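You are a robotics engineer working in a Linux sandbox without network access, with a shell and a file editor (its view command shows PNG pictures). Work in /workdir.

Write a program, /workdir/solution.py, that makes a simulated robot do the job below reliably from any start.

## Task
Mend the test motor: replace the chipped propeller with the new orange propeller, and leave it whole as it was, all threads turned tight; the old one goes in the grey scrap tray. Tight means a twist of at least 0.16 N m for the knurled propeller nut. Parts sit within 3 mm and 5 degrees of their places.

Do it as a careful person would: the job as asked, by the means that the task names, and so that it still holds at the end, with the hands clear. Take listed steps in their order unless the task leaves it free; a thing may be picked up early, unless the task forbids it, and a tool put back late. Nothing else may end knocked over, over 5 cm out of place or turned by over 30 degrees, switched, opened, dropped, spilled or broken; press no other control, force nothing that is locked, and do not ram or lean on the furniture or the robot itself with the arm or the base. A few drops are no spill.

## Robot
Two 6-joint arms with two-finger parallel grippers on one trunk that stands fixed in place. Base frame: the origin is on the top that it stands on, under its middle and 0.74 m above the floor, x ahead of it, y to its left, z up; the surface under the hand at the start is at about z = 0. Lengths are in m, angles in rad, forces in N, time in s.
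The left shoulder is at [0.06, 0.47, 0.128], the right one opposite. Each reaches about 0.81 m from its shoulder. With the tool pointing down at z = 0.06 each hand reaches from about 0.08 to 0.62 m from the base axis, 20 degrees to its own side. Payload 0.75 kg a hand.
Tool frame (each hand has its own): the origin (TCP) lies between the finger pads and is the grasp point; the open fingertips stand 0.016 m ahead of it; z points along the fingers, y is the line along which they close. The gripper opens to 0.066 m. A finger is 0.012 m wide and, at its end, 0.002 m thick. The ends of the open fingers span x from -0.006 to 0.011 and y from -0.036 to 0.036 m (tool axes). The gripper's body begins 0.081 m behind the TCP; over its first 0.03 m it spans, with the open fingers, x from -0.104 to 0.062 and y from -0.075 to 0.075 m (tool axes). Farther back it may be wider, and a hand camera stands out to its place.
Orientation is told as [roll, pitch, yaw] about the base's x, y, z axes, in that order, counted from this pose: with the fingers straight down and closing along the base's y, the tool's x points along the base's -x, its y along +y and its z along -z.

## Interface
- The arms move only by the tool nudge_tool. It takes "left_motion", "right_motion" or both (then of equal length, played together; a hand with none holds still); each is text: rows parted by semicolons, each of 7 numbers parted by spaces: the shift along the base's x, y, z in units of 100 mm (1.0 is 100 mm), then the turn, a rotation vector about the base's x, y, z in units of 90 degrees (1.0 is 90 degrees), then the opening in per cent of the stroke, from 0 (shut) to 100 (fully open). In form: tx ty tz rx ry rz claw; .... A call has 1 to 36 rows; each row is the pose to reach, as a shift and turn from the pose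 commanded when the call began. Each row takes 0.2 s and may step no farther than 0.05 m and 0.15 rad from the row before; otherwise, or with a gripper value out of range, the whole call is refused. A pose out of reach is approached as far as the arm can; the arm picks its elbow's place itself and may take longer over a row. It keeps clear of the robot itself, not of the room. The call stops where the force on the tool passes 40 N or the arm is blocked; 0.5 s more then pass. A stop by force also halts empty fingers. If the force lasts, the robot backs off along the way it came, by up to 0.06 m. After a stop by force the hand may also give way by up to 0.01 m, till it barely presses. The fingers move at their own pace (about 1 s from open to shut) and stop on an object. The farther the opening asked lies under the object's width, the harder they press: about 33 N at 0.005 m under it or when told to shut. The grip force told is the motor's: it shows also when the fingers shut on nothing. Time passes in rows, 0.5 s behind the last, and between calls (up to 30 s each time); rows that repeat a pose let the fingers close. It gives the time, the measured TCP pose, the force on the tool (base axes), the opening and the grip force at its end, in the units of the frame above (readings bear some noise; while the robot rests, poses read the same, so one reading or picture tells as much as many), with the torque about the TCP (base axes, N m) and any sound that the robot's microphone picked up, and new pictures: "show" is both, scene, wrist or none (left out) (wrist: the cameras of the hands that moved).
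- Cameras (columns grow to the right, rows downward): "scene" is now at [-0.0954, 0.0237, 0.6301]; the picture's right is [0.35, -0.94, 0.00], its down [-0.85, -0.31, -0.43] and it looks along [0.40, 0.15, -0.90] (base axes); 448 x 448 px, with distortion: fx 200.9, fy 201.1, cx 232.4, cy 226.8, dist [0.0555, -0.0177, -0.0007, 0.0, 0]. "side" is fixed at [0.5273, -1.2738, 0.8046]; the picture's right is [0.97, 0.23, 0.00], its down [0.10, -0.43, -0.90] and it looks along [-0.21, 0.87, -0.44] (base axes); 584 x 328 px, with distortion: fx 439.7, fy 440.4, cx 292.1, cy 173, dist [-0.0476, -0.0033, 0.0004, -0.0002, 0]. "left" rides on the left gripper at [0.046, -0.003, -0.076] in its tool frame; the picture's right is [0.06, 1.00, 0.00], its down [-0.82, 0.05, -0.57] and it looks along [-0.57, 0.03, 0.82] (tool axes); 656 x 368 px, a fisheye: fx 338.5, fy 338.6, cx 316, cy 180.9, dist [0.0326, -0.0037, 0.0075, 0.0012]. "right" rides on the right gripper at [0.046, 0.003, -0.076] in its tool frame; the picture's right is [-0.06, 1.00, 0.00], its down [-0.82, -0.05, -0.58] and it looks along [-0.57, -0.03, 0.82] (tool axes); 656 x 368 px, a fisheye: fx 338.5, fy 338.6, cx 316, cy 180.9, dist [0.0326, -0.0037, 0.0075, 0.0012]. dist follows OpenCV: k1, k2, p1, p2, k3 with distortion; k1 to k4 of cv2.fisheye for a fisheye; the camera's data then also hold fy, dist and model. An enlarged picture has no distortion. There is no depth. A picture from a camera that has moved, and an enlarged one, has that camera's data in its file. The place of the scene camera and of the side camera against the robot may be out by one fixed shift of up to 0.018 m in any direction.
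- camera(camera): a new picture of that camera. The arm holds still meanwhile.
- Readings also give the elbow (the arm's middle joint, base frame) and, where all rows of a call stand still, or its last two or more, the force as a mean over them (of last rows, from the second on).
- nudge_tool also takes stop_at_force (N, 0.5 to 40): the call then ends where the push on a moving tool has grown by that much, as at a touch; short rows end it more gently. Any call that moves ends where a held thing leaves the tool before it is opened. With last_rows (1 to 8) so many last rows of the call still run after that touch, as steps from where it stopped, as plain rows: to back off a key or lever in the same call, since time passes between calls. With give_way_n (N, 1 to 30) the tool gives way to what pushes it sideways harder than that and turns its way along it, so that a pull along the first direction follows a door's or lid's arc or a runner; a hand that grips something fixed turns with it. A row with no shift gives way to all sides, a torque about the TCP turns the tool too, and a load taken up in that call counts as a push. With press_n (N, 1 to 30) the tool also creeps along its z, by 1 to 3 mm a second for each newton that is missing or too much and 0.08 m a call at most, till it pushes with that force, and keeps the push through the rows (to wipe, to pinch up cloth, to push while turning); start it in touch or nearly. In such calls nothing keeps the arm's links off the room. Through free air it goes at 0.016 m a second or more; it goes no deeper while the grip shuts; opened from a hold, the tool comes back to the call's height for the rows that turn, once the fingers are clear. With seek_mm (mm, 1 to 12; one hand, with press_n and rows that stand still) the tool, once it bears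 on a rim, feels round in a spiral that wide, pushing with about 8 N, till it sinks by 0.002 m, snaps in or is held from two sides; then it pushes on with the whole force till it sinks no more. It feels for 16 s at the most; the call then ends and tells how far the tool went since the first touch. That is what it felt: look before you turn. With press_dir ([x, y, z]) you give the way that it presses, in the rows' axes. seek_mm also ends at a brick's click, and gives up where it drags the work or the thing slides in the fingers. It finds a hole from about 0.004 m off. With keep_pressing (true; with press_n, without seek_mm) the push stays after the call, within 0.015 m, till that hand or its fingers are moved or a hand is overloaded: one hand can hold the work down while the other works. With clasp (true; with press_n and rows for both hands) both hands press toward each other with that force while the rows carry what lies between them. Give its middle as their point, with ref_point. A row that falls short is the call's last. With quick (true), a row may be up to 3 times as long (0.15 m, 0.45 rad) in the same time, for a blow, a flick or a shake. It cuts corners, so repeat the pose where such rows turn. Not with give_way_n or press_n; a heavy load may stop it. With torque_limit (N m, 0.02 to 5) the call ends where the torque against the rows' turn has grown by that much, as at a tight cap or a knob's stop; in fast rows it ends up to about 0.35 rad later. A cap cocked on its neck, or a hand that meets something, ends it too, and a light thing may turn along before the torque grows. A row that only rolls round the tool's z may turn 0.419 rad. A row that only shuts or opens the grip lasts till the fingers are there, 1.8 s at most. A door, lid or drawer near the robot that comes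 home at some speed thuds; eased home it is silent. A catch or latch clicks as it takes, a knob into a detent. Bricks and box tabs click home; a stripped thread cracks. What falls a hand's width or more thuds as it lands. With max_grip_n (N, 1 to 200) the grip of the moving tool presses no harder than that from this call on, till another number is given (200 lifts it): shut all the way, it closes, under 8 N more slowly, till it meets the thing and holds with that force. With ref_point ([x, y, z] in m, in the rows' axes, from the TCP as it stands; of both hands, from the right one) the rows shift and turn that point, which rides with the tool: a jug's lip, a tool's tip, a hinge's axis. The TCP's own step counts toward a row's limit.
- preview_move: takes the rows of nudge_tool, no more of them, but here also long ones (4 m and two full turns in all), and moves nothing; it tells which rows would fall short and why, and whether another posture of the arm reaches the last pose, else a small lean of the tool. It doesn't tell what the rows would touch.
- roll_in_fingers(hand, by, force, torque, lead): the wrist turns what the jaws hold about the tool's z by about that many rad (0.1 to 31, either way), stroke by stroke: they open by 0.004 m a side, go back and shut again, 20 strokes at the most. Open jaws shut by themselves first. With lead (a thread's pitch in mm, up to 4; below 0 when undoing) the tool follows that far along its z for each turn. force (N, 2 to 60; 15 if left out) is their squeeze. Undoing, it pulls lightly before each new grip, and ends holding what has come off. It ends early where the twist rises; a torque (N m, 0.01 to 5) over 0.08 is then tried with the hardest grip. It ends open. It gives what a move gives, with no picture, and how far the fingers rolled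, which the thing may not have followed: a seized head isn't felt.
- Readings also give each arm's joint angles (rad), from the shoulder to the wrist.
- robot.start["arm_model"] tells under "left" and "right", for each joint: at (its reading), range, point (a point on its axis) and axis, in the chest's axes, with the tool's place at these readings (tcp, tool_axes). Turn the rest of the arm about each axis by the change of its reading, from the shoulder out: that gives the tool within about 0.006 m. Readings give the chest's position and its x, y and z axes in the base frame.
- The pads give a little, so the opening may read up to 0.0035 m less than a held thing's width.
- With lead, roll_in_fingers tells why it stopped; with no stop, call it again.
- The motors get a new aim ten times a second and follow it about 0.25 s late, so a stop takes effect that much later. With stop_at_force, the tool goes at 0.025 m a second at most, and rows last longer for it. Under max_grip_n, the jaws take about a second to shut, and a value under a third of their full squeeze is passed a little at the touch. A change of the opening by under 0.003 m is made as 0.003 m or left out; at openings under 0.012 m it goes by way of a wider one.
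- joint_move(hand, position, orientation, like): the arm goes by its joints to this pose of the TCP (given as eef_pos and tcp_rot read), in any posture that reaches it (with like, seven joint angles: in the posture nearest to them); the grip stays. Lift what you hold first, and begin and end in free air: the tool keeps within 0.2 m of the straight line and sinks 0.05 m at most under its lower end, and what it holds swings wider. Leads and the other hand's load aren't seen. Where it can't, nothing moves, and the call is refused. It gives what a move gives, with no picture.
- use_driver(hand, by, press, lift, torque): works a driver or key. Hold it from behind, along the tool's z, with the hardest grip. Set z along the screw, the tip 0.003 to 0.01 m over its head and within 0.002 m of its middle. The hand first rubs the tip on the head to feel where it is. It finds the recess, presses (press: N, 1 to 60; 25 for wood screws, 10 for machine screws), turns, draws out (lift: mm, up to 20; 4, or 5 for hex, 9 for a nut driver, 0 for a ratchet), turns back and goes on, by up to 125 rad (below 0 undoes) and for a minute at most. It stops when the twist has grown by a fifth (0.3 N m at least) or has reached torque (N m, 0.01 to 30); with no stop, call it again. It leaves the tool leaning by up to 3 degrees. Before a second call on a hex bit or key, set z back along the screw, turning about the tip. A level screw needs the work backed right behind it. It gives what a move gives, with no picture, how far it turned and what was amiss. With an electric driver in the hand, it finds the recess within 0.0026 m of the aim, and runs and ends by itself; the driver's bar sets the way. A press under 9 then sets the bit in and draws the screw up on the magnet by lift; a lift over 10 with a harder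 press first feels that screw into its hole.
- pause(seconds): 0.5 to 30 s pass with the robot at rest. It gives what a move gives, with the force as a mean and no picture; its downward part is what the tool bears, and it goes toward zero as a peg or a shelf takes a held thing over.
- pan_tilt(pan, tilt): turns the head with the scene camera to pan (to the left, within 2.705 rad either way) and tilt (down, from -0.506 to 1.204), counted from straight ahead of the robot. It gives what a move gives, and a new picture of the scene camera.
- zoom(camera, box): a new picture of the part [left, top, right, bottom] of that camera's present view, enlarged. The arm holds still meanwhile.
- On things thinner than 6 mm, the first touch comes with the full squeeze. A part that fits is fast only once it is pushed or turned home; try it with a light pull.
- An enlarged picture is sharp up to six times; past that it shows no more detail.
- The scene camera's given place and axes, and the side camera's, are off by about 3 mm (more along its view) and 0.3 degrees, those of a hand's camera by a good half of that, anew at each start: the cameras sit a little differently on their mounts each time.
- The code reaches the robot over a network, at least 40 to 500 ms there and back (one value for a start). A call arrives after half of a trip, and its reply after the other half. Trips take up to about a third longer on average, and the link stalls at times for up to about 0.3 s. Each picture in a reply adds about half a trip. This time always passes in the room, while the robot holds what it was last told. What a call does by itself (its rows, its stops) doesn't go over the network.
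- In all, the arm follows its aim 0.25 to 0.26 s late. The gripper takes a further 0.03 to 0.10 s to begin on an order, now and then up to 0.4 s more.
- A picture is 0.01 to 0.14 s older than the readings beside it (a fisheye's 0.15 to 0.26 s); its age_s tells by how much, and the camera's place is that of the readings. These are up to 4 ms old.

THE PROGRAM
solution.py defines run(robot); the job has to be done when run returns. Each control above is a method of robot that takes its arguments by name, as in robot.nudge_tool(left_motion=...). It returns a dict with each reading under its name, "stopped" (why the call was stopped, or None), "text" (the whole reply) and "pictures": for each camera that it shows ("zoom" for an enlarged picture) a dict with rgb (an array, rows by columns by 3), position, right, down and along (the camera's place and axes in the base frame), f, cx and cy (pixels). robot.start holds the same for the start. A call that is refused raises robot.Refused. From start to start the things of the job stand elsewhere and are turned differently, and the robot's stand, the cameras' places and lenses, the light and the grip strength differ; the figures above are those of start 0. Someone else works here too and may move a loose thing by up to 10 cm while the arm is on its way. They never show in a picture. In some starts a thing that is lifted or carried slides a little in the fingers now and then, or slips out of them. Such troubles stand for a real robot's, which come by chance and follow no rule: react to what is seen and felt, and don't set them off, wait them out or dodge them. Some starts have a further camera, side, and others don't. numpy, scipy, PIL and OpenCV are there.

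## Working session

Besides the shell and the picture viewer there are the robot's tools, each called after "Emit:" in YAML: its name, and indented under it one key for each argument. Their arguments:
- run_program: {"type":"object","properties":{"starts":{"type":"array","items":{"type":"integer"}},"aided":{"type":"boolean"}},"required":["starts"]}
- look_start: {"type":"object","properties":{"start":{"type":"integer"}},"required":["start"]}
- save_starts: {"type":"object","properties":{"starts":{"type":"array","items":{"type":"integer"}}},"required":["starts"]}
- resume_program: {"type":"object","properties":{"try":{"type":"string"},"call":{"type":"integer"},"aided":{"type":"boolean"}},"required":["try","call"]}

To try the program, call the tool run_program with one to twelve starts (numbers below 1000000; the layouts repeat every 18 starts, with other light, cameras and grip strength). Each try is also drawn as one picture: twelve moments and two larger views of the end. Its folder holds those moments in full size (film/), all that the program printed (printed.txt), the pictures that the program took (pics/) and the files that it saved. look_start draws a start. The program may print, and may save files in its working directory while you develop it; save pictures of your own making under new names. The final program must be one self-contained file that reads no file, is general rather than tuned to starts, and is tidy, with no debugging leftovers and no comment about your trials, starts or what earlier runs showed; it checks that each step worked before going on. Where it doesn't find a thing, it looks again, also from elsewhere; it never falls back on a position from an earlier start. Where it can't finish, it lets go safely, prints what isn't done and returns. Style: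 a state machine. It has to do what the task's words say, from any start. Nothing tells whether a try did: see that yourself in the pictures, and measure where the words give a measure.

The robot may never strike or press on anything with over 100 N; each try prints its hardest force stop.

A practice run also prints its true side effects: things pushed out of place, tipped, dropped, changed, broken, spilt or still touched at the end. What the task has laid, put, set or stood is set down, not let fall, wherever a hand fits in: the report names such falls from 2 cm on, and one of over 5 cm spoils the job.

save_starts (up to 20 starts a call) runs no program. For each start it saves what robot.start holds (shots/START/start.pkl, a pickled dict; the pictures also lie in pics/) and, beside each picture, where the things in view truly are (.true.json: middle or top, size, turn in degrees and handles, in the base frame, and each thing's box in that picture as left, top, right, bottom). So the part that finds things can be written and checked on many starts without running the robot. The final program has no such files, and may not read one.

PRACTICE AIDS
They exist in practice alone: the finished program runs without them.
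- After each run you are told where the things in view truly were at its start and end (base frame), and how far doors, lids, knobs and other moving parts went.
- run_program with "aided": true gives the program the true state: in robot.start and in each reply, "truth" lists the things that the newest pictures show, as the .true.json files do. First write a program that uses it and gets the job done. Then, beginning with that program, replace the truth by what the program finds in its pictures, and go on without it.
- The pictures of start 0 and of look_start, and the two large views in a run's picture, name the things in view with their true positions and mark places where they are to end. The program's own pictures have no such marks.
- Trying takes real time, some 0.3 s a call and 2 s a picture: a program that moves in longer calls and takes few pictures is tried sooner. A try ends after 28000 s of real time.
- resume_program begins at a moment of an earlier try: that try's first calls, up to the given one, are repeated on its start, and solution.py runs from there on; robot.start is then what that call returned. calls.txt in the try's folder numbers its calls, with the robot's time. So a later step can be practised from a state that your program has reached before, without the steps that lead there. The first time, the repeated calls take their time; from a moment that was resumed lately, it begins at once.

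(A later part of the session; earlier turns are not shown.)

View /tmp/sheet.png

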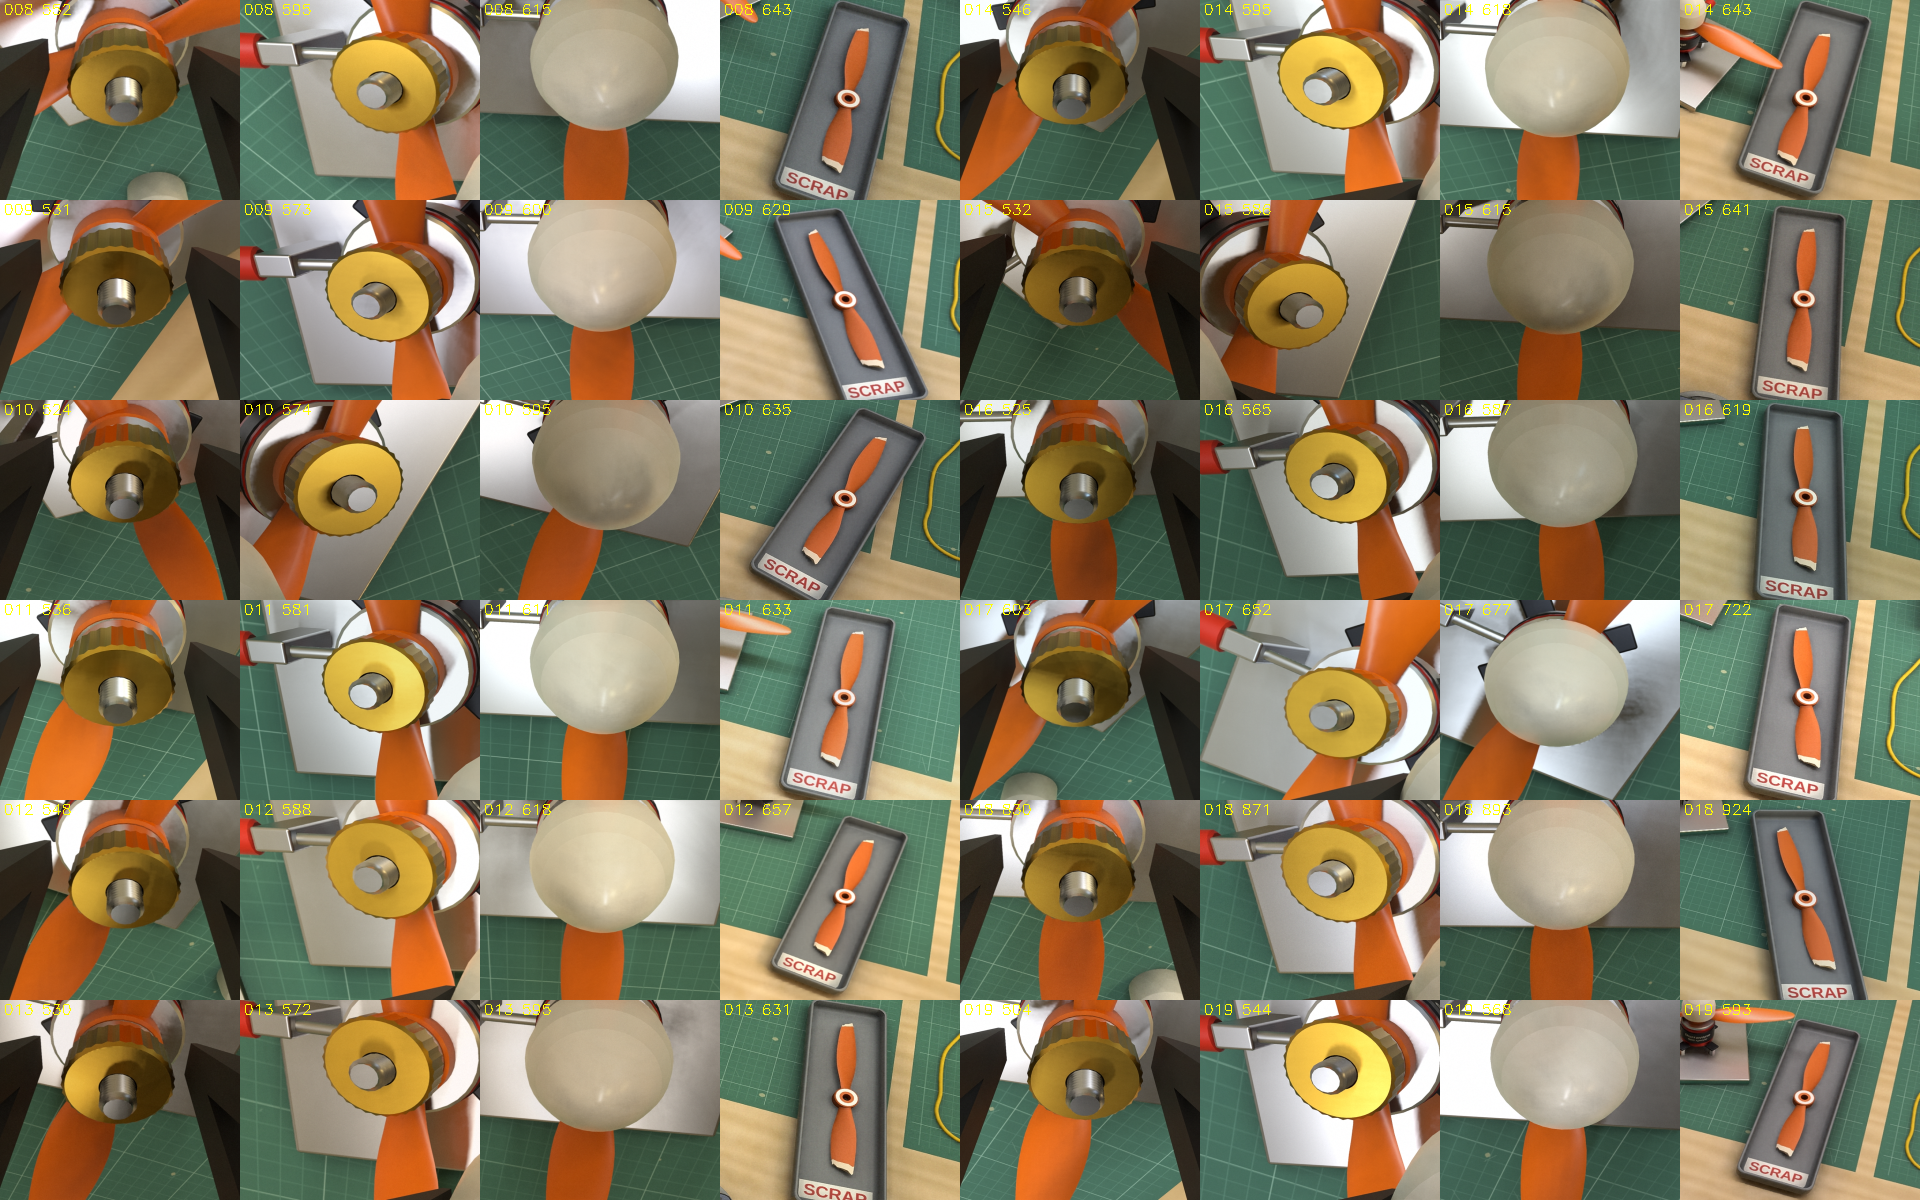

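View /tmp/sheet2.png

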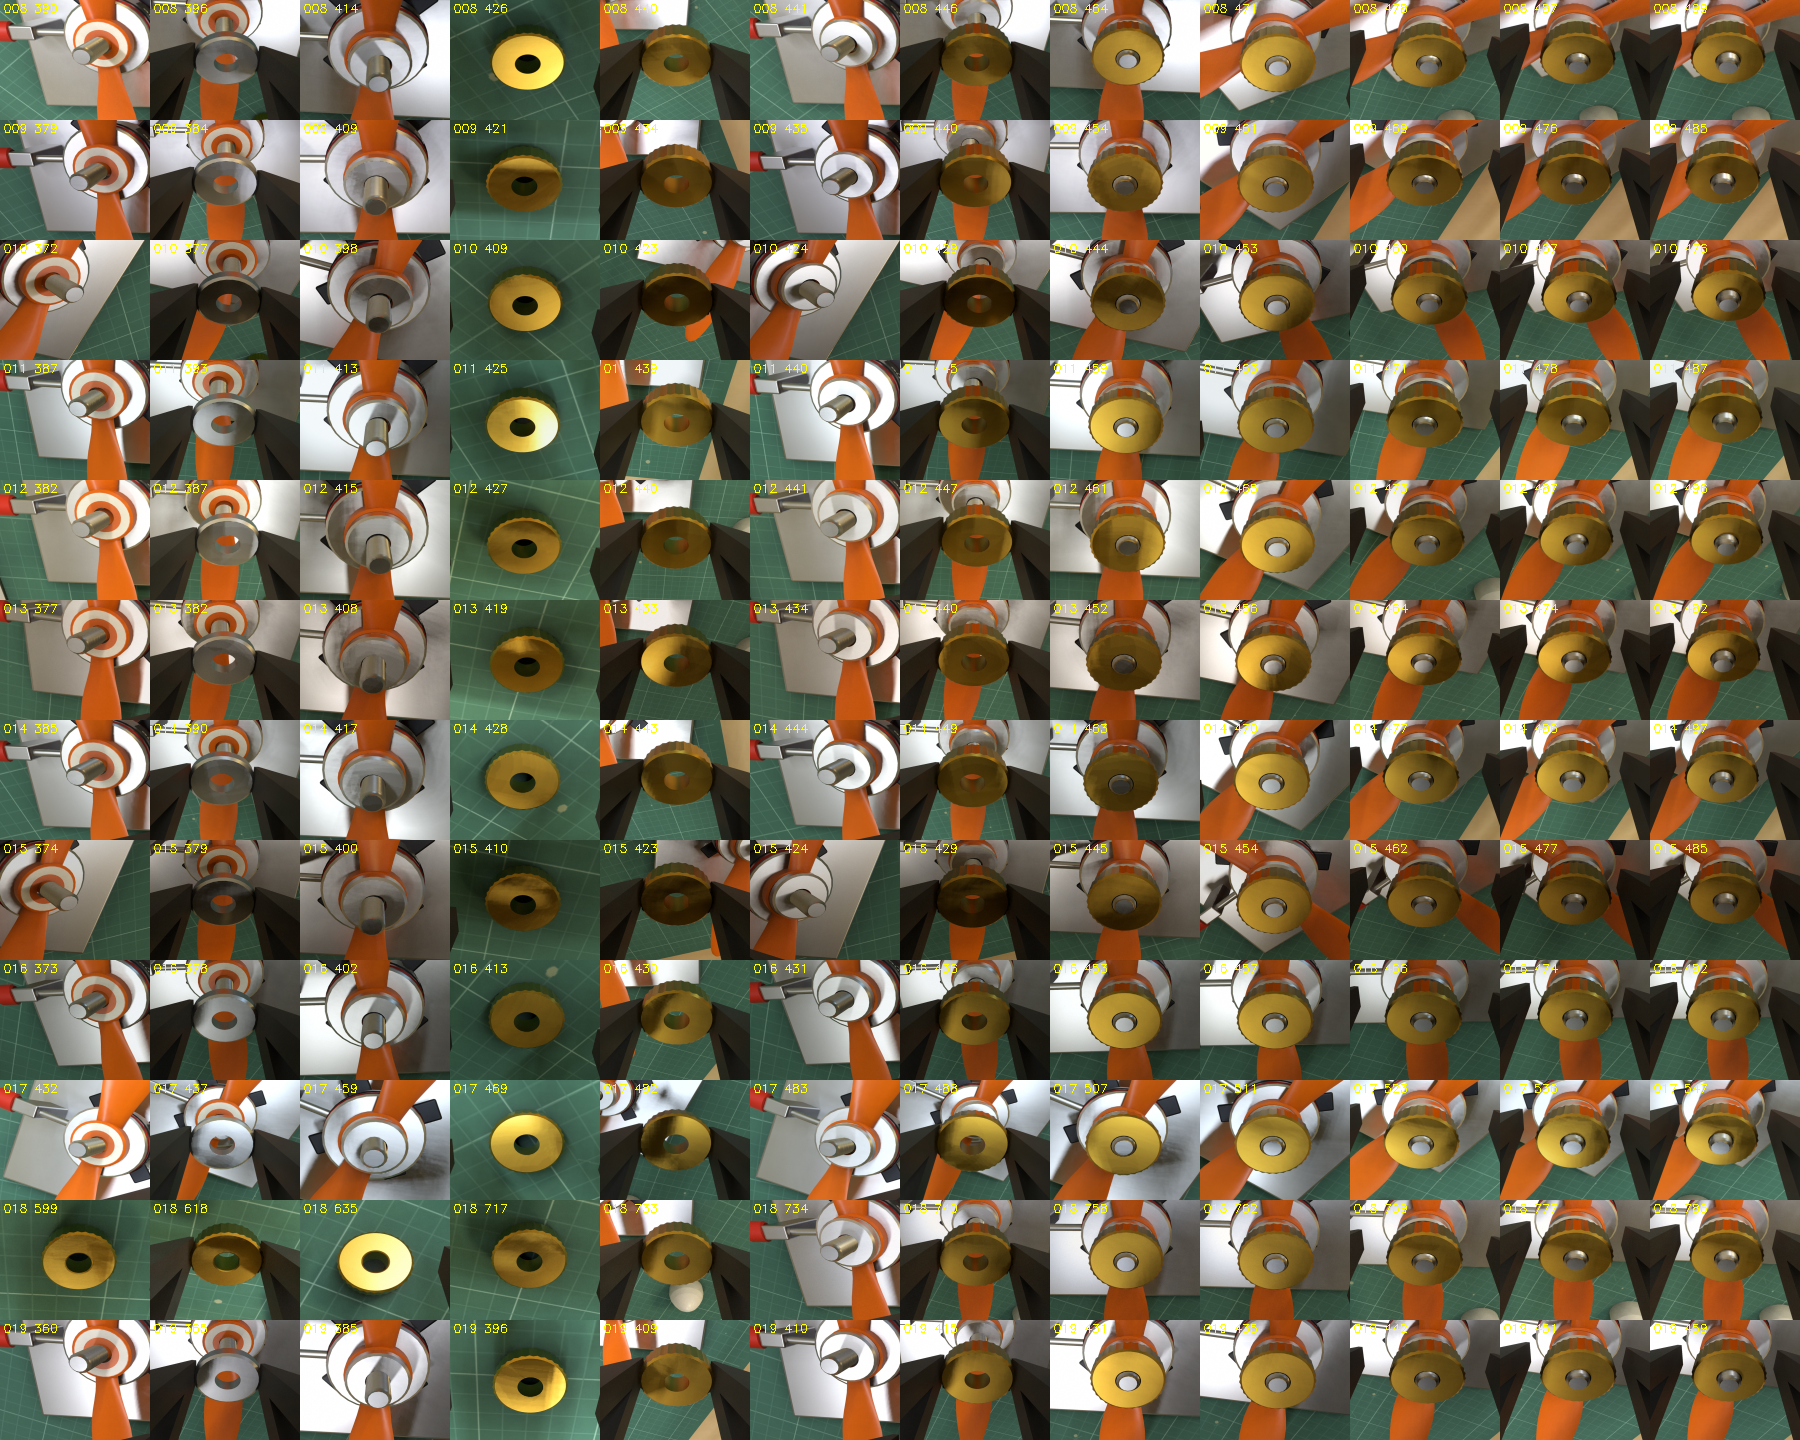

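Emit:
run_program:
  starts: [1020,1021,1022,1023,1024,1025,2000,2003,2006,2009,2012,2015]

```text
start 1020: the program ran to its end; ended at 724 s after 567 calls; force stops 0; side effects: none; picture: runs/085_start1020/film.png
truly, at the start (base frame, m): motor test stand middle [0.375, 0.141, 0.061], turned -92.0 degrees; orange propeller middle [0.365, 0.355, 0.006], turned -48.0 degrees; white spinner cone middle [0.375, 0.141, 0.115], turned -92.0 degrees; chipped propeller middle [0.375, 0.151, 0.083], turned -92.0 degrees; scrap top [0.229, -0.085, 0.004], turned -66.0 degrees; white plug middle [0.374, -0.447, 0.006], turned -90.0 degrees; red plug middle [0.378, -0.493, 0.006], turned -90.0 degrees; white plug middle [0.374, -0.343, 0.006], turned -90.0 degrees; white lead middle [0.279, -0.395, 0.002]; purple hard-case pack middle [0.472, -0.625, 0.028], turned -90.0 degrees; yellow plug middle [0.355, -0.29, 0.006], turned -90.0 degrees; yellow supply lead middle [0.316, -0.251, 0.003]
truly, at the end (base frame, m): motor test stand middle [0.374, 0.142, 0.061], turned -92.0 degrees; orange propeller middle [0.374, 0.142, 0.083], turned 89.0 degrees; white spinner cone middle [0.374, 0.142, 0.115], turned -93.0 degrees; chipped propeller middle [0.239, -0.084, 0.01], turned -155.0 degrees; scrap top [0.229, -0.085, 0.004], turned -66.0 degrees; white plug middle [0.374, -0.447, 0.006], turned -90.0 degrees; red plug middle [0.378, -0.493, 0.006], turned -90.0 degrees; white plug middle [0.374, -0.343, 0.006], turned -90.0 degrees; white lead middle [0.279, -0.395, 0.002]; purple hard-case pack middle [0.472, -0.625, 0.028], turned -90.0 degrees; yellow plug middle [0.355, -0.29, 0.006], turned -90.0 degrees; yellow supply lead middle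 [0.316, -0.251, 0.003]
The motor is mended.

start 1021: the program ran to its end; ended at 732 s after 581 calls; force stops 0; side effects: none; picture: runs/085_start1021/film.png
truly, at the start (base frame, m): motor test stand middle [0.326, 0.129, 0.061], turned -97.0 degrees; orange propeller middle [0.274, 0.304, 0.006], turned 30.0 degrees; white spinner cone middle [0.326, 0.129, 0.115], turned -97.0 degrees; chipped propeller middle [0.327, 0.139, 0.083], turned -97.0 degrees; scrap top [0.277, -0.07, 0.004], turned -73.0 degrees; grey scrap tray middle [0.277, -0.07, 0.011], turned -73.0 degrees; yellow supply lead middle [0.316, -0.251, 0.003]; yellow plug middle [0.355, -0.29, 0.006], turned -90.0 degrees; leaflet middle [0.618, 0.117, 0.133], turned -87.0 degrees; white plug middle [0.374, -0.343, 0.006], turned -90.0 degrees; white lead middle [0.279, -0.395, 0.002]
truly, at the end (base frame, m): motor test stand middle [0.326, 0.13, 0.061], turned -97.0 degrees; orange propeller middle [0.326, 0.13, 0.083], turned -97.0 degrees; white spinner cone middle [0.326, 0.13, 0.115], turned -97.0 degrees; chipped propeller middle [0.286, -0.07, 0.01], turned -163.0 degrees; scrap top [0.277, -0.07, 0.004], turned -73.0 degrees; white lead middle [0.279, -0.395, 0.002]; white plug middle [0.374, -0.447, 0.006], turned -90.0 degrees; red plug middle [0.378, -0.493, 0.006], turned -90.0 degrees; white plug middle [0.374, -0.343, 0.006], turned -90.0 degrees; yellow plug middle [0.355, -0.29, 0.006], turned -90.0 degrees; yellow supply lead middle [0.316, -0.251, 0.003]; purple hard-case pack middle [0.472, -0.625, 0.028], turned -90.0 degrees
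The motor is mended.

start 1022: the program ran to its end; ended at 721 s after 593 calls; force stops 0; side effects: none; picture: runs/085_start1022/film.png
truly, at the start (base frame, m): motor test stand middle [0.411, 0.073, 0.061], turned -110.0 degrees; orange propeller middle [0.337, 0.238, 0.006], turned -176.0 degrees; white spinner cone middle [0.411, 0.073, 0.115], turned -110.0 degrees; chipped propeller middle [0.414, 0.082, 0.083], turned -110.0 degrees; scrap top [0.285, -0.098, 0.004], turned -77.0 degrees; grey scrap tray middle [0.285, -0.098, 0.011], turned -77.0 degrees; leaflet middle [0.624, -0.004, 0.133], turned -88.0 degrees; yellow supply lead middle [0.316, -0.251, 0.003]; yellow plug middle [0.355, -0.29, 0.006], turned -90.0 degrees; white plug middle [0.374, -0.343, 0.006], turned -90.0 degrees; white lead middle [0.279, -0.395, 0.002]
truly, at the end (base frame, m): motor test stand middle [0.411, 0.073, 0.061], turned -110.0 degrees; orange propeller middle [0.411, 0.073, 0.083], turned 70.0 degrees; white spinner cone middle [0.411, 0.073, 0.115], turned -108.0 degrees; chipped propeller middle [0.276, -0.108, 0.01], turned 14.0 degrees; scrap top [0.285, -0.098, 0.004], turned -77.0 degrees; white lead middle [0.279, -0.395, 0.002]; white plug middle [0.374, -0.447, 0.006], turned -90.0 degrees; red plug middle [0.378, -0.493, 0.006], turned -90.0 degrees; white plug middle [0.374, -0.343, 0.006], turned -90.0 degrees; yellow plug middle [0.355, -0.29, 0.006], turned -90.0 degrees; yellow supply lead middle [0.316, -0.251, 0.003]; purple hard-case pack middle [0.472, -0.625, 0.028], turned -90.0 degrees; grey scrap tray middle [0.285, -0.098, 0.011], turned -77.0 degrees
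The motor is mended.

start 1023: the program ran to its end; ended at 829 s after 564 calls; force stops 0; side effects: none; picture: runs/085_start1023/film.png
truly, at the start (base frame, m): motor test stand middle [0.382, 0.099, 0.061], turned -67.0 degrees; orange propeller middle [0.33, 0.285, 0.006], turned 151.0 degrees; white spinner cone middle [0.382, 0.099, 0.115], turned -67.0 degrees; chipped propeller middle [0.379, 0.108, 0.083], turned -67.0 degrees; scrap top [0.263, -0.123, 0.004], turned -76.0 degrees; grey scrap tray middle [0.263, -0.123, 0.011], turned -76.0 degrees; yellow supply lead middle [0.316, -0.25, 0.003]; yellow plug middle [0.355, -0.29, 0.006], turned -90.0 degrees; leaflet middle [0.618, 0.097, 0.133], turned -86.0 degrees; white plug middle [0.375, -0.343, 0.006], turned -90.0 degrees; white lead middle [0.279, -0.395, 0.002]
truly, at the end (base frame, m): motor test stand middle [0.381, 0.099, 0.061], turned -68.0 degrees; orange propeller middle [0.381, 0.099, 0.083], turned -67.0 degrees; white spinner cone middle [0.381, 0.099, 0.115], turned -67.0 degrees; chipped propeller middle [0.274, -0.123, 0.01], turned -164.0 degrees; scrap top [0.263, -0.122, 0.004], turned -76.0 degrees; white lead middle [0.279, -0.395, 0.002]; white plug middle [0.375, -0.447, 0.006], turned -90.0 degrees; red plug middle [0.378, -0.493, 0.006], turned -90.0 degrees; white plug middle [0.375, -0.343, 0.006], turned -90.0 degrees; yellow plug middle [0.355, -0.29, 0.006], turned -90.0 degrees; yellow supply lead middle [0.316, -0.25, 0.003]; purple hard-case pack middle [0.472, -0.625, 0.028], turned -90.0 degrees; grey scrap tray middle [0.263, -0.122, 0.011], turned -76.0 degrees
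The motor is mended.

start 1024: the program ran to its end; ended at 693 s after 578 calls; force stops 0; side effects: none; picture: runs/085_start1024/film.png
truly, at the start (base frame, m): motor test stand middle [0.348, 0.085, 0.061], turned -90.0 degrees; orange propeller middle [0.346, 0.27, 0.006], turned 148.0 degrees; white spinner cone middle [0.348, 0.085, 0.115], turned -90.0 degrees; chipped propeller middle [0.348, 0.094, 0.083], turned -90.0 degrees; scrap top [0.265, -0.099, 0.004], turned -92.0 degrees; grey scrap tray middle [0.265, -0.099, 0.011], turned -92.0 degrees; leaflet middle [0.612, 0.149, 0.133], turned -93.0 degrees; yellow supply lead middle [0.316, -0.251, 0.003]; yellow plug middle [0.355, -0.29, 0.006], turned -90.0 degrees; white plug middle [0.374, -0.343, 0.006], turned -90.0 degrees; white lead middle [0.279, -0.395, 0.002]
truly, at the end (base frame, m): motor test stand middle [0.347, 0.086, 0.061], turned -90.0 degrees; orange propeller middle [0.347, 0.085, 0.083], turned -90.0 degrees; white spinner cone middle [0.347, 0.086, 0.115], turned -89.0 degrees; chipped propeller middle [0.276, -0.104, 0.01], turned 180.0 degrees; scrap top [0.265, -0.099, 0.004], turned -92.0 degrees; white lead middle [0.279, -0.395, 0.002]; white plug middle [0.374, -0.447, 0.006], turned -90.0 degrees; red plug middle [0.378, -0.493, 0.006], turned -90.0 degrees; white plug middle [0.374, -0.343, 0.006], turned -90.0 degrees; yellow plug middle [0.355, -0.29, 0.006], turned -90.0 degrees; yellow supply lead middle [0.316, -0.251, 0.003]; purple hard-case pack middle [0.472, -0.625, 0.028], turned -90.0 degrees; grey scrap tray middle [0.265, -0.099, 0.011], turned -92.0 degrees
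The motor is mended.

start 1025: the program ran to its end; ended at 849 s after 609 calls; force stops 0; side effects: none; picture: runs/085_start1025/film.png
truly, at the start (base frame, m): motor test stand middle [0.265, 0.255, 0.061], turned -146.0 degrees; orange propeller middle [0.412, 0.281, 0.006], turned 99.0 degrees; white spinner cone middle [0.265, 0.255, 0.115], turned -146.0 degrees; chipped propeller middle [0.273, 0.26, 0.083], turned -146.0 degrees; scrap top [0.342, 0.029, 0.004], turned -102.0 degrees; purple hard-case pack middle [0.472, -0.525, 0.028], turned -90.0 degrees; red plug middle [0.378, -0.393, 0.006], turned -90.0 degrees; white plug middle [0.374, -0.347, 0.006], turned -90.0 degrees; white lead middle [0.279, -0.295, 0.002]; white plug middle [0.374, -0.243, 0.006], turned -90.0 degrees; yellow plug middle [0.355, -0.19, 0.006], turned -90.0 degrees; yellow supply lead middle [0.316, -0.151, 0.003]; green receiver battery middle [0.358, -0.85, 0.015], turned -6.0 degrees; leaflet middle [0.617, 0.147, 0.133], turned -90.0 degrees
truly, at the end (base frame, m): motor test stand middle [0.265, 0.255, 0.061], turned -146.0 degrees; orange propeller middle [0.266, 0.255, 0.083], turned 34.0 degrees; white spinner cone middle [0.265, 0.255, 0.115], turned 170.0 degrees; chipped propeller middle [0.35, 0.024, 0.01], turned 172.0 degrees; scrap top [0.342, 0.029, 0.004], turned -102.0 degrees; purple hard-case pack middle [0.472, -0.525, 0.028], turned -90.0 degrees; red plug middle [0.378, -0.393, 0.006], turned -90.0 degrees; white plug middle [0.374, -0.347, 0.006], turned -90.0 degrees; white lead middle [0.279, -0.295, 0.002]; white plug middle [0.374, -0.243, 0.006], turned -90.0 degrees; yellow plug middle [0.355, -0.19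, 0.006], turned -90.0 degrees; yellow supply lead middle [0.316, -0.151, 0.003]; green receiver battery middle [0.358, -0.85, 0.015], turned -6.0 degrees
PICK_UP (spinner): it is not where it was
The motor is mended.

start 2000: the program ran to its end; ended at 896 s after 593 calls; force stops 0; side effects: none; picture: runs/085_start2000/film.png
truly, at the start (base frame, m): motor test stand middle [0.376, 0.106, 0.061], turned -44.0 degrees; orange propeller middle [0.288, 0.234, 0.006], turned 177.0 degrees; white spinner cone middle [0.376, 0.106, 0.115], turned -44.0 degrees; chipped propeller middle [0.369, 0.113, 0.083], turned -44.0 degrees; scrap top [0.215, -0.078, 0.004], turned -105.0 degrees; grey scrap tray middle [0.215, -0.078, 0.011], turned -105.0 degrees; yellow supply lead middle [0.266, -0.201, 0.003]; yellow plug middle [0.305, -0.24, 0.006], turned -90.0 degrees; white plug middle [0.324, -0.293, 0.006], turned -90.0 degrees; leaflet middle [0.593, 0.125, 0.133], turned -91.0 degrees; white lead middle [0.229, -0.345, 0.002]; white plug middle [0.324, -0.397, 0.006], turned -90.0 degrees
truly, at the end (base frame, m): motor test stand middle [0.374, 0.107, 0.061], turned -44.0 degrees; orange propeller middle [0.374, 0.108, 0.083], turned -44.0 degrees; white spinner cone middle [0.374, 0.107, 0.115], turned 39.0 degrees; chipped propeller middle [0.225, -0.083, 0.01], turned 166.0 degrees; scrap top [0.215, -0.078, 0.004], turned -105.0 degrees; red plug middle [0.328, -0.443, 0.006], turned -90.0 degrees; white plug middle [0.324, -0.397, 0.006], turned -90.0 degrees; white lead middle [0.229, -0.345, 0.002]; white plug middle [0.324, -0.293, 0.006], turned -90.0 degrees; purple hard-case pack middle [0.422, -0.575, 0.028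], turned -90.0 degrees; yellow plug middle [0.305, -0.24, 0.006], turned -90.0 degrees; yellow supply lead middle [0.266, -0.201, 0.003]
PICK_UP (spinner): it is not where it was
The motor is mended.

start 2003: the program ran to its end; ended at 2069 s after 1164 calls; force stops 0; side effects: none; picture: runs/085_start2003/film.png
truly, at the start (base frame, m): motor test stand middle [0.388, 0.048, 0.061], turned -82.0 degrees; orange propeller middle [0.255, 0.214, 0.006], turned 178.0 degrees; white spinner cone middle [0.388, 0.048, 0.115], turned -82.0 degrees; chipped propeller middle [0.386, 0.058, 0.083], turned -82.0 degrees; scrap top [0.194, -0.119, 0.004], turned -84.0 degrees; grey scrap tray middle [0.194, -0.119, 0.011], turned -84.0 degrees; yellow supply lead middle [0.266, -0.251, 0.003]; leaflet middle [0.597, 0.072, 0.133], turned -92.0 degrees; yellow plug middle [0.305, -0.29, 0.006], turned -90.0 degrees; white plug middle [0.324, -0.343, 0.006], turned -90.0 degrees; white lead middle [0.229, -0.395, 0.002]
truly, at the end (base frame, m): motor test stand middle [0.386, 0.049, 0.061], turned -82.0 degrees; orange propeller middle [0.39, 0.321, 0.006], turned 67.0 degrees; thick washer middle [0.356, 0.093, 0.016], turned -150.0 degrees; knurled propeller nut middle [0.232, 0.0, 0.007], turned -53.0 degrees; white spinner cone middle [0.239, 0.108, 0.024], turned -121.0 degrees; chipped propeller middle [0.204, -0.12, 0.01], turned -173.0 degrees; scrap top [0.193, -0.116, 0.004], turned -84.0 degrees; white plug middle [0.324, -0.447, 0.006], turned -90.0 degrees; white lead middle [0.229, -0.395, 0.002]; red plug middle [0.328, -0.493, 0.006], turned -90.0 degrees; white plug middle [0.324, -0.343, 0.006], turned -90.0 degrees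; yellow plug middle [0.305, -0.29, 0.006], turned -90.0 degrees; yellow supply lead middle [0.266, -0.251, 0.003]; purple hard-case pack middle [0.422, -0.625, 0.028], turned -90.0 degrees; grey scrap tray middle [0.193, -0.116, 0.011], turned -84.0 degrees
d cannot get at that place
While looking for the washer: the hand cannot get at that place
While looking for the washer: the hand cannot get at that place
While looking for the washer: the hand cannot get at that place
While looking for the washer: the hand cannot get at that place
While looking for the washer: the hand cannot get at that place
SEARCH (washer): it cannot be found
While looking for the washer: the hand cannot get at that place
While looking for the washer: the hand cannot get at that place
While looking for the washer: the hand cannot get at that place
While looking for the washer: the hand cannot get at that place
While looking for the washer: the hand cannot get at that place
While looking for the washer: the hand cannot get at that place
While looking for the washer: the hand cannot get at that place
While looking for the washer: the hand cannot get at that place
SEARCH (washer): it cannot be found
While looking for the washer: the hand cannot get at that place
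While looking for the washer: the hand cannot get at that place
While looking for the washer: the hand cannot get at that place
While looking for the washer: the hand cannot get at that place
While looking for the washer: the hand cannot get at that place
While looking for the washer: the hand cannot get at that place
While looking for the washer: the hand cannot get at that place
While looking for the washer: the hand cannot get at that place
While looking for the washer: the hand cannot get at that place
SEARCH (washer): it cannot be found
While looking for the washer: the hand cannot get at that place
While looking for the washer: the hand cannot get at that place
While looking for the washer: the hand cannot get at that place
While looking for the washer: the hand cannot get at that place
While looking for the washer: the hand cannot get at that place
While looking for the washer: the hand cannot get at that place
While looking for the washer: the hand cannot get at that place
While looking for the washer: the hand cannot get at that place
While looking for the washer: the hand cannot get at that place
While looking for the washer: the hand cannot get at that place
SEARCH (washer): it cannot be found
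PICK_UP (washer): it is not where it was
PICK_UP (washer): it is not where it was
Not done: the new propeller is not on the motor; the washer is not on the motor; the nut is not on the motor; the spinner is not on the motor; the nut is not tight; the spinner has not snapped home.

start 2006: the program ran to its end; ended at 671 s after 553 calls; force stops 0; side effects: none; picture: runs/085_start2006/film.png
truly, at the start (base frame, m): motor test stand middle [0.369, 0.073, 0.061], turned -64.0 degrees; orange propeller middle [0.24, 0.244, 0.006], turned -21.0 degrees; white spinner cone middle [0.369, 0.073, 0.115], turned -64.0 degrees; chipped propeller middle [0.365, 0.082, 0.083], turned -64.0 degrees; scrap top [0.245, -0.111, 0.004], turned -83.0 degrees; grey scrap tray middle [0.245, -0.111, 0.011], turned -83.0 degrees; yellow supply lead middle [0.316, -0.251, 0.003]; yellow plug middle [0.355, -0.29, 0.006], turned -90.0 degrees; leaflet middle [0.632, 0.106, 0.133], turned -88.0 degrees; white plug middle [0.374, -0.343, 0.006], turned -90.0 degrees; white lead middle [0.279, -0.395, 0.002]
truly, at the end (base frame, m): motor test stand middle [0.368, 0.074, 0.061], turned -65.0 degrees; orange propeller middle [0.369, 0.074, 0.083], turned -65.0 degrees; white spinner cone middle [0.368, 0.074, 0.115], turned -61.0 degrees; chipped propeller middle [0.255, -0.112, 0.01], turned -171.0 degrees; scrap top [0.245, -0.111, 0.004], turned -83.0 degrees; white lead middle [0.279, -0.395, 0.002]; white plug middle [0.374, -0.447, 0.006], turned -90.0 degrees; red plug middle [0.378, -0.493, 0.006], turned -90.0 degrees; white plug middle [0.374, -0.343, 0.006], turned -90.0 degrees; yellow plug middle [0.355, -0.29, 0.006], turned -90.0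 degrees; yellow supply lead middle [0.316, -0.251, 0.003]; purple hard-case pack middle [0.472, -0.625, 0.028], turned -90.0 degrees; grey scrap tray middle [0.245, -0.111, 0.011], turned -83.0 degrees
The motor is mended.

start 2009: the program ran to its end; ended at 773 s after 617 calls; force stops 0; side effects: none; picture: runs/085_start2009/film.png
truly, at the start (base frame, m): motor test stand middle [0.344, 0.16, 0.061], turned -71.0 degrees; orange propeller middle [0.367, 0.332, 0.006], turned -1.0 degrees; white spinner cone middle [0.344, 0.16, 0.115], turned -71.0 degrees; chipped propeller middle [0.341, 0.169, 0.083], turned -71.0 degrees; scrap top [0.292, 0.012, 0.004], turned -91.0 degrees; purple hard-case pack middle [0.472, -0.525, 0.028], turned -90.0 degrees; red plug middle [0.378, -0.393, 0.006], turned -90.0 degrees; white plug middle [0.374, -0.347, 0.006], turned -90.0 degrees; white lead middle [0.279, -0.295, 0.002]; white plug middle [0.374, -0.243, 0.006], turned -90.0 degrees; yellow plug middle [0.355, -0.19, 0.006], turned -90.0 degrees; yellow supply lead middle [0.316, -0.151, 0.003]; green receiver battery middle [0.358, -0.85, 0.015], turned -6.0 degrees; leaflet middle [0.623, 0.198, 0.133], turned -91.0 degrees; orange receiver middle [0.258, -0.85, 0.009], turned -170.0 degrees
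truly, at the end (base frame, m): motor test stand middle [0.342, 0.161, 0.061], turned -71.0 degrees; orange propeller middle [0.342, 0.162, 0.083], turned 108.0 degrees; white spinner cone middle [0.342, 0.161, 0.115], turned -57.0 degrees; chipped propeller middle [0.299, 0.01, 0.01], turned 178.0 degrees; scrap top [0.292, 0.012, 0.004], turned -91.0 degrees; purple hard-case pack middle [0.472, -0.525, 0.028], turned -90.0 degrees; red plug middle [0.378, -0.393, 0.006], turned -90.0 degrees; white plug middle [0.374, -0.347, 0.006], turned -90.0 degrees; white lead middle [0.279, -0.295, 0.002]; white plug middle [0.374, -0.243, 0.006], turned -90.0 degrees; yellow plug middle [0.355, -0.19, 0.006], turned -90.0 degrees; yellow supply lead middle [0.316, -0.151, 0.003]; green receiver battery middle [0.358, -0.85, 0.015], turned -6.0 degrees; orange receiver middle [0.258, -0.85, 0.009], turned -170.0 degrees
The new propeller is not straight, so it has to come off again.
The motor is mended.

start 2012: the program ran to its end; ended at 778 s after 637 calls; force stops 0; side effects: none; picture: runs/085_start2012/film.png
truly, at the start (base frame, m): motor test stand middle [0.411, 0.073, 0.061], turned -110.0 degrees; orange propeller middle [0.337, 0.238, 0.006], turned -176.0 degrees; white spinner cone middle [0.411, 0.073, 0.115], turned -110.0 degrees; chipped propeller middle [0.414, 0.082, 0.083], turned -110.0 degrees; scrap top [0.285, -0.098, 0.004], turned -77.0 degrees; grey scrap tray middle [0.285, -0.098, 0.011], turned -77.0 degrees; yellow supply lead middle [0.316, -0.25, 0.003]; yellow plug middle [0.355, -0.29, 0.006], turned -90.0 degrees; leaflet middle [0.624, -0.004, 0.133], turned -88.0 degrees; white plug middle [0.375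, -0.343, 0.006], turned -90.0 degrees; white lead middle [0.279, -0.395, 0.002]
truly, at the end (base frame, m): motor test stand middle [0.41, 0.075, 0.061], turned -109.0 degrees; orange propeller middle [0.41, 0.074, 0.083], turned 70.0 degrees; white spinner cone middle [0.41, 0.075, 0.115], turned -109.0 degrees; chipped propeller middle [0.275, -0.106, 0.01], turned 14.0 degrees; scrap top [0.285, -0.098, 0.004], turned -77.0 degrees; white lead middle [0.279, -0.395, 0.002]; white plug middle [0.375, -0.447, 0.006], turned -90.0 degrees; red plug middle [0.378, -0.493, 0.006], turned -90.0 degrees; white plug middle [0.375, -0.343, 0.006], turned -90.0 degrees; yellow plug middle [0.355, -0.29, 0.006], turned -90.0 degrees; yellow supply lead middle [0.316, -0.25, 0.003]; purple hard-case pack middle [0.472, -0.625, 0.028], turned -90.0 degrees; grey scrap tray middle [0.285, -0.098, 0.011], turned -77.0 degrees
PICK_UP (nut): it is not where it was
The motor is mended.

start 2015: the program ran to its end; ended at 713 s after 564 calls; force stops 0; side effects: none; picture: runs/085_start2015/film.png
truly, at the start (base frame, m): motor test stand middle [0.265, 0.255, 0.061], turned -146.0 degrees; orange propeller middle [0.412, 0.281, 0.006], turned 99.0 degrees; white spinner cone middle [0.265, 0.255, 0.115], turned -146.0 degrees; chipped propeller middle [0.273, 0.26, 0.083], turned -146.0 degrees; scrap top [0.342, 0.029, 0.004], turned -102.0 degrees; purple hard-case pack middle [0.472, -0.525, 0.028], turned -90.0 degrees; red plug middle [0.378, -0.393, 0.006], turned -90.0 degrees; white plug middle [0.374, -0.347, 0.006], turned -90.0 degrees; white lead middle [0.279, -0.295, 0.002]; white plug middle [0.374, -0.243, 0.006], turned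 -90.0 degrees; yellow plug middle [0.355, -0.19, 0.006], turned -90.0 degrees; yellow supply lead middle [0.316, -0.151, 0.003]; green receiver battery middle [0.358, -0.85, 0.015], turned -6.0 degrees; leaflet middle [0.617, 0.147, 0.133], turned -90.0 degrees
truly, at the end (base frame, m): motor test stand middle [0.264, 0.254, 0.061], turned -146.0 degrees; orange propeller middle [0.265, 0.254, 0.083], turned 34.0 degrees; white spinner cone middle [0.264, 0.254, 0.115], turned -161.0 degrees; chipped propeller middle [0.349, 0.023, 0.01], turned 167.0 degrees; scrap top [0.342, 0.029, 0.004], turned -102.0 degrees; purple hard-case pack middle [0.472, -0.525, 0.028], turned -90.0 degrees; red plug middle [0.378, -0.393, 0.006], turned -90.0 degrees; white plug middle [0.374, -0.347, 0.006], turned -90.0 degrees; white lead middle [0.279, -0.295, 0.002]; white plug middle [0.374, -0.243, 0.006], turned -90.0 degrees; yellow plug middle [0.355, -0.19, 0.006], turned -90.0 degrees; yellow supply lead middle [0.316, -0.151, 0.003]; green receiver battery middle [0.358, -0.85, 0.015], turned -6.0 degrees
The motor is mended.
```

```bash
cd /workdir; uniq -c runs/085_start2003/printed.txt | cut -c1-220; grep -n -i "left the tool\|thud" runs/085_start2003/calls.txt | cut -c1-250 | head; ls runs/085_start2003/pics | wc -l
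```

```text
      1 PUT_ON (washer): a move was stopped (stopped in row 18 (left hand): the held thing left the tool; the commanded pose is now the measured one)
      1 PICK_UP (washer): it is not where it was
      5 While looking for the washer: the hand cannot get at that place
      1 SEARCH (washer): it cannot be found
      6 While looking for the washer: the hand cannot get at that place
      1 SEARCH (washer): it cannot be found
      2 PICK_UP (washer): it is not where it was
     10 While looking for the washer: the hand cannot get at that place
      1 SEARCH (washer): it cannot be found
      8 While looking for the washer: the hand cannot get at that place
      1 SEARCH (washer): it cannot be found
      9 While looking for the washer: the hand cannot get at that place
      1 SEARCH (washer): it cannot be found
     10 While looking for the washer: the hand cannot get at that place
      1 SEARCH (washer): it cannot be found
      2 PICK_UP (washer): it is not where it was
      1 Not done: the new propeller is not on the motor; the washer is not on the motor; the nut is not on the motor; the spinner is not on the motor; the nut is not tight; the spinner has not snapped home.
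612
```

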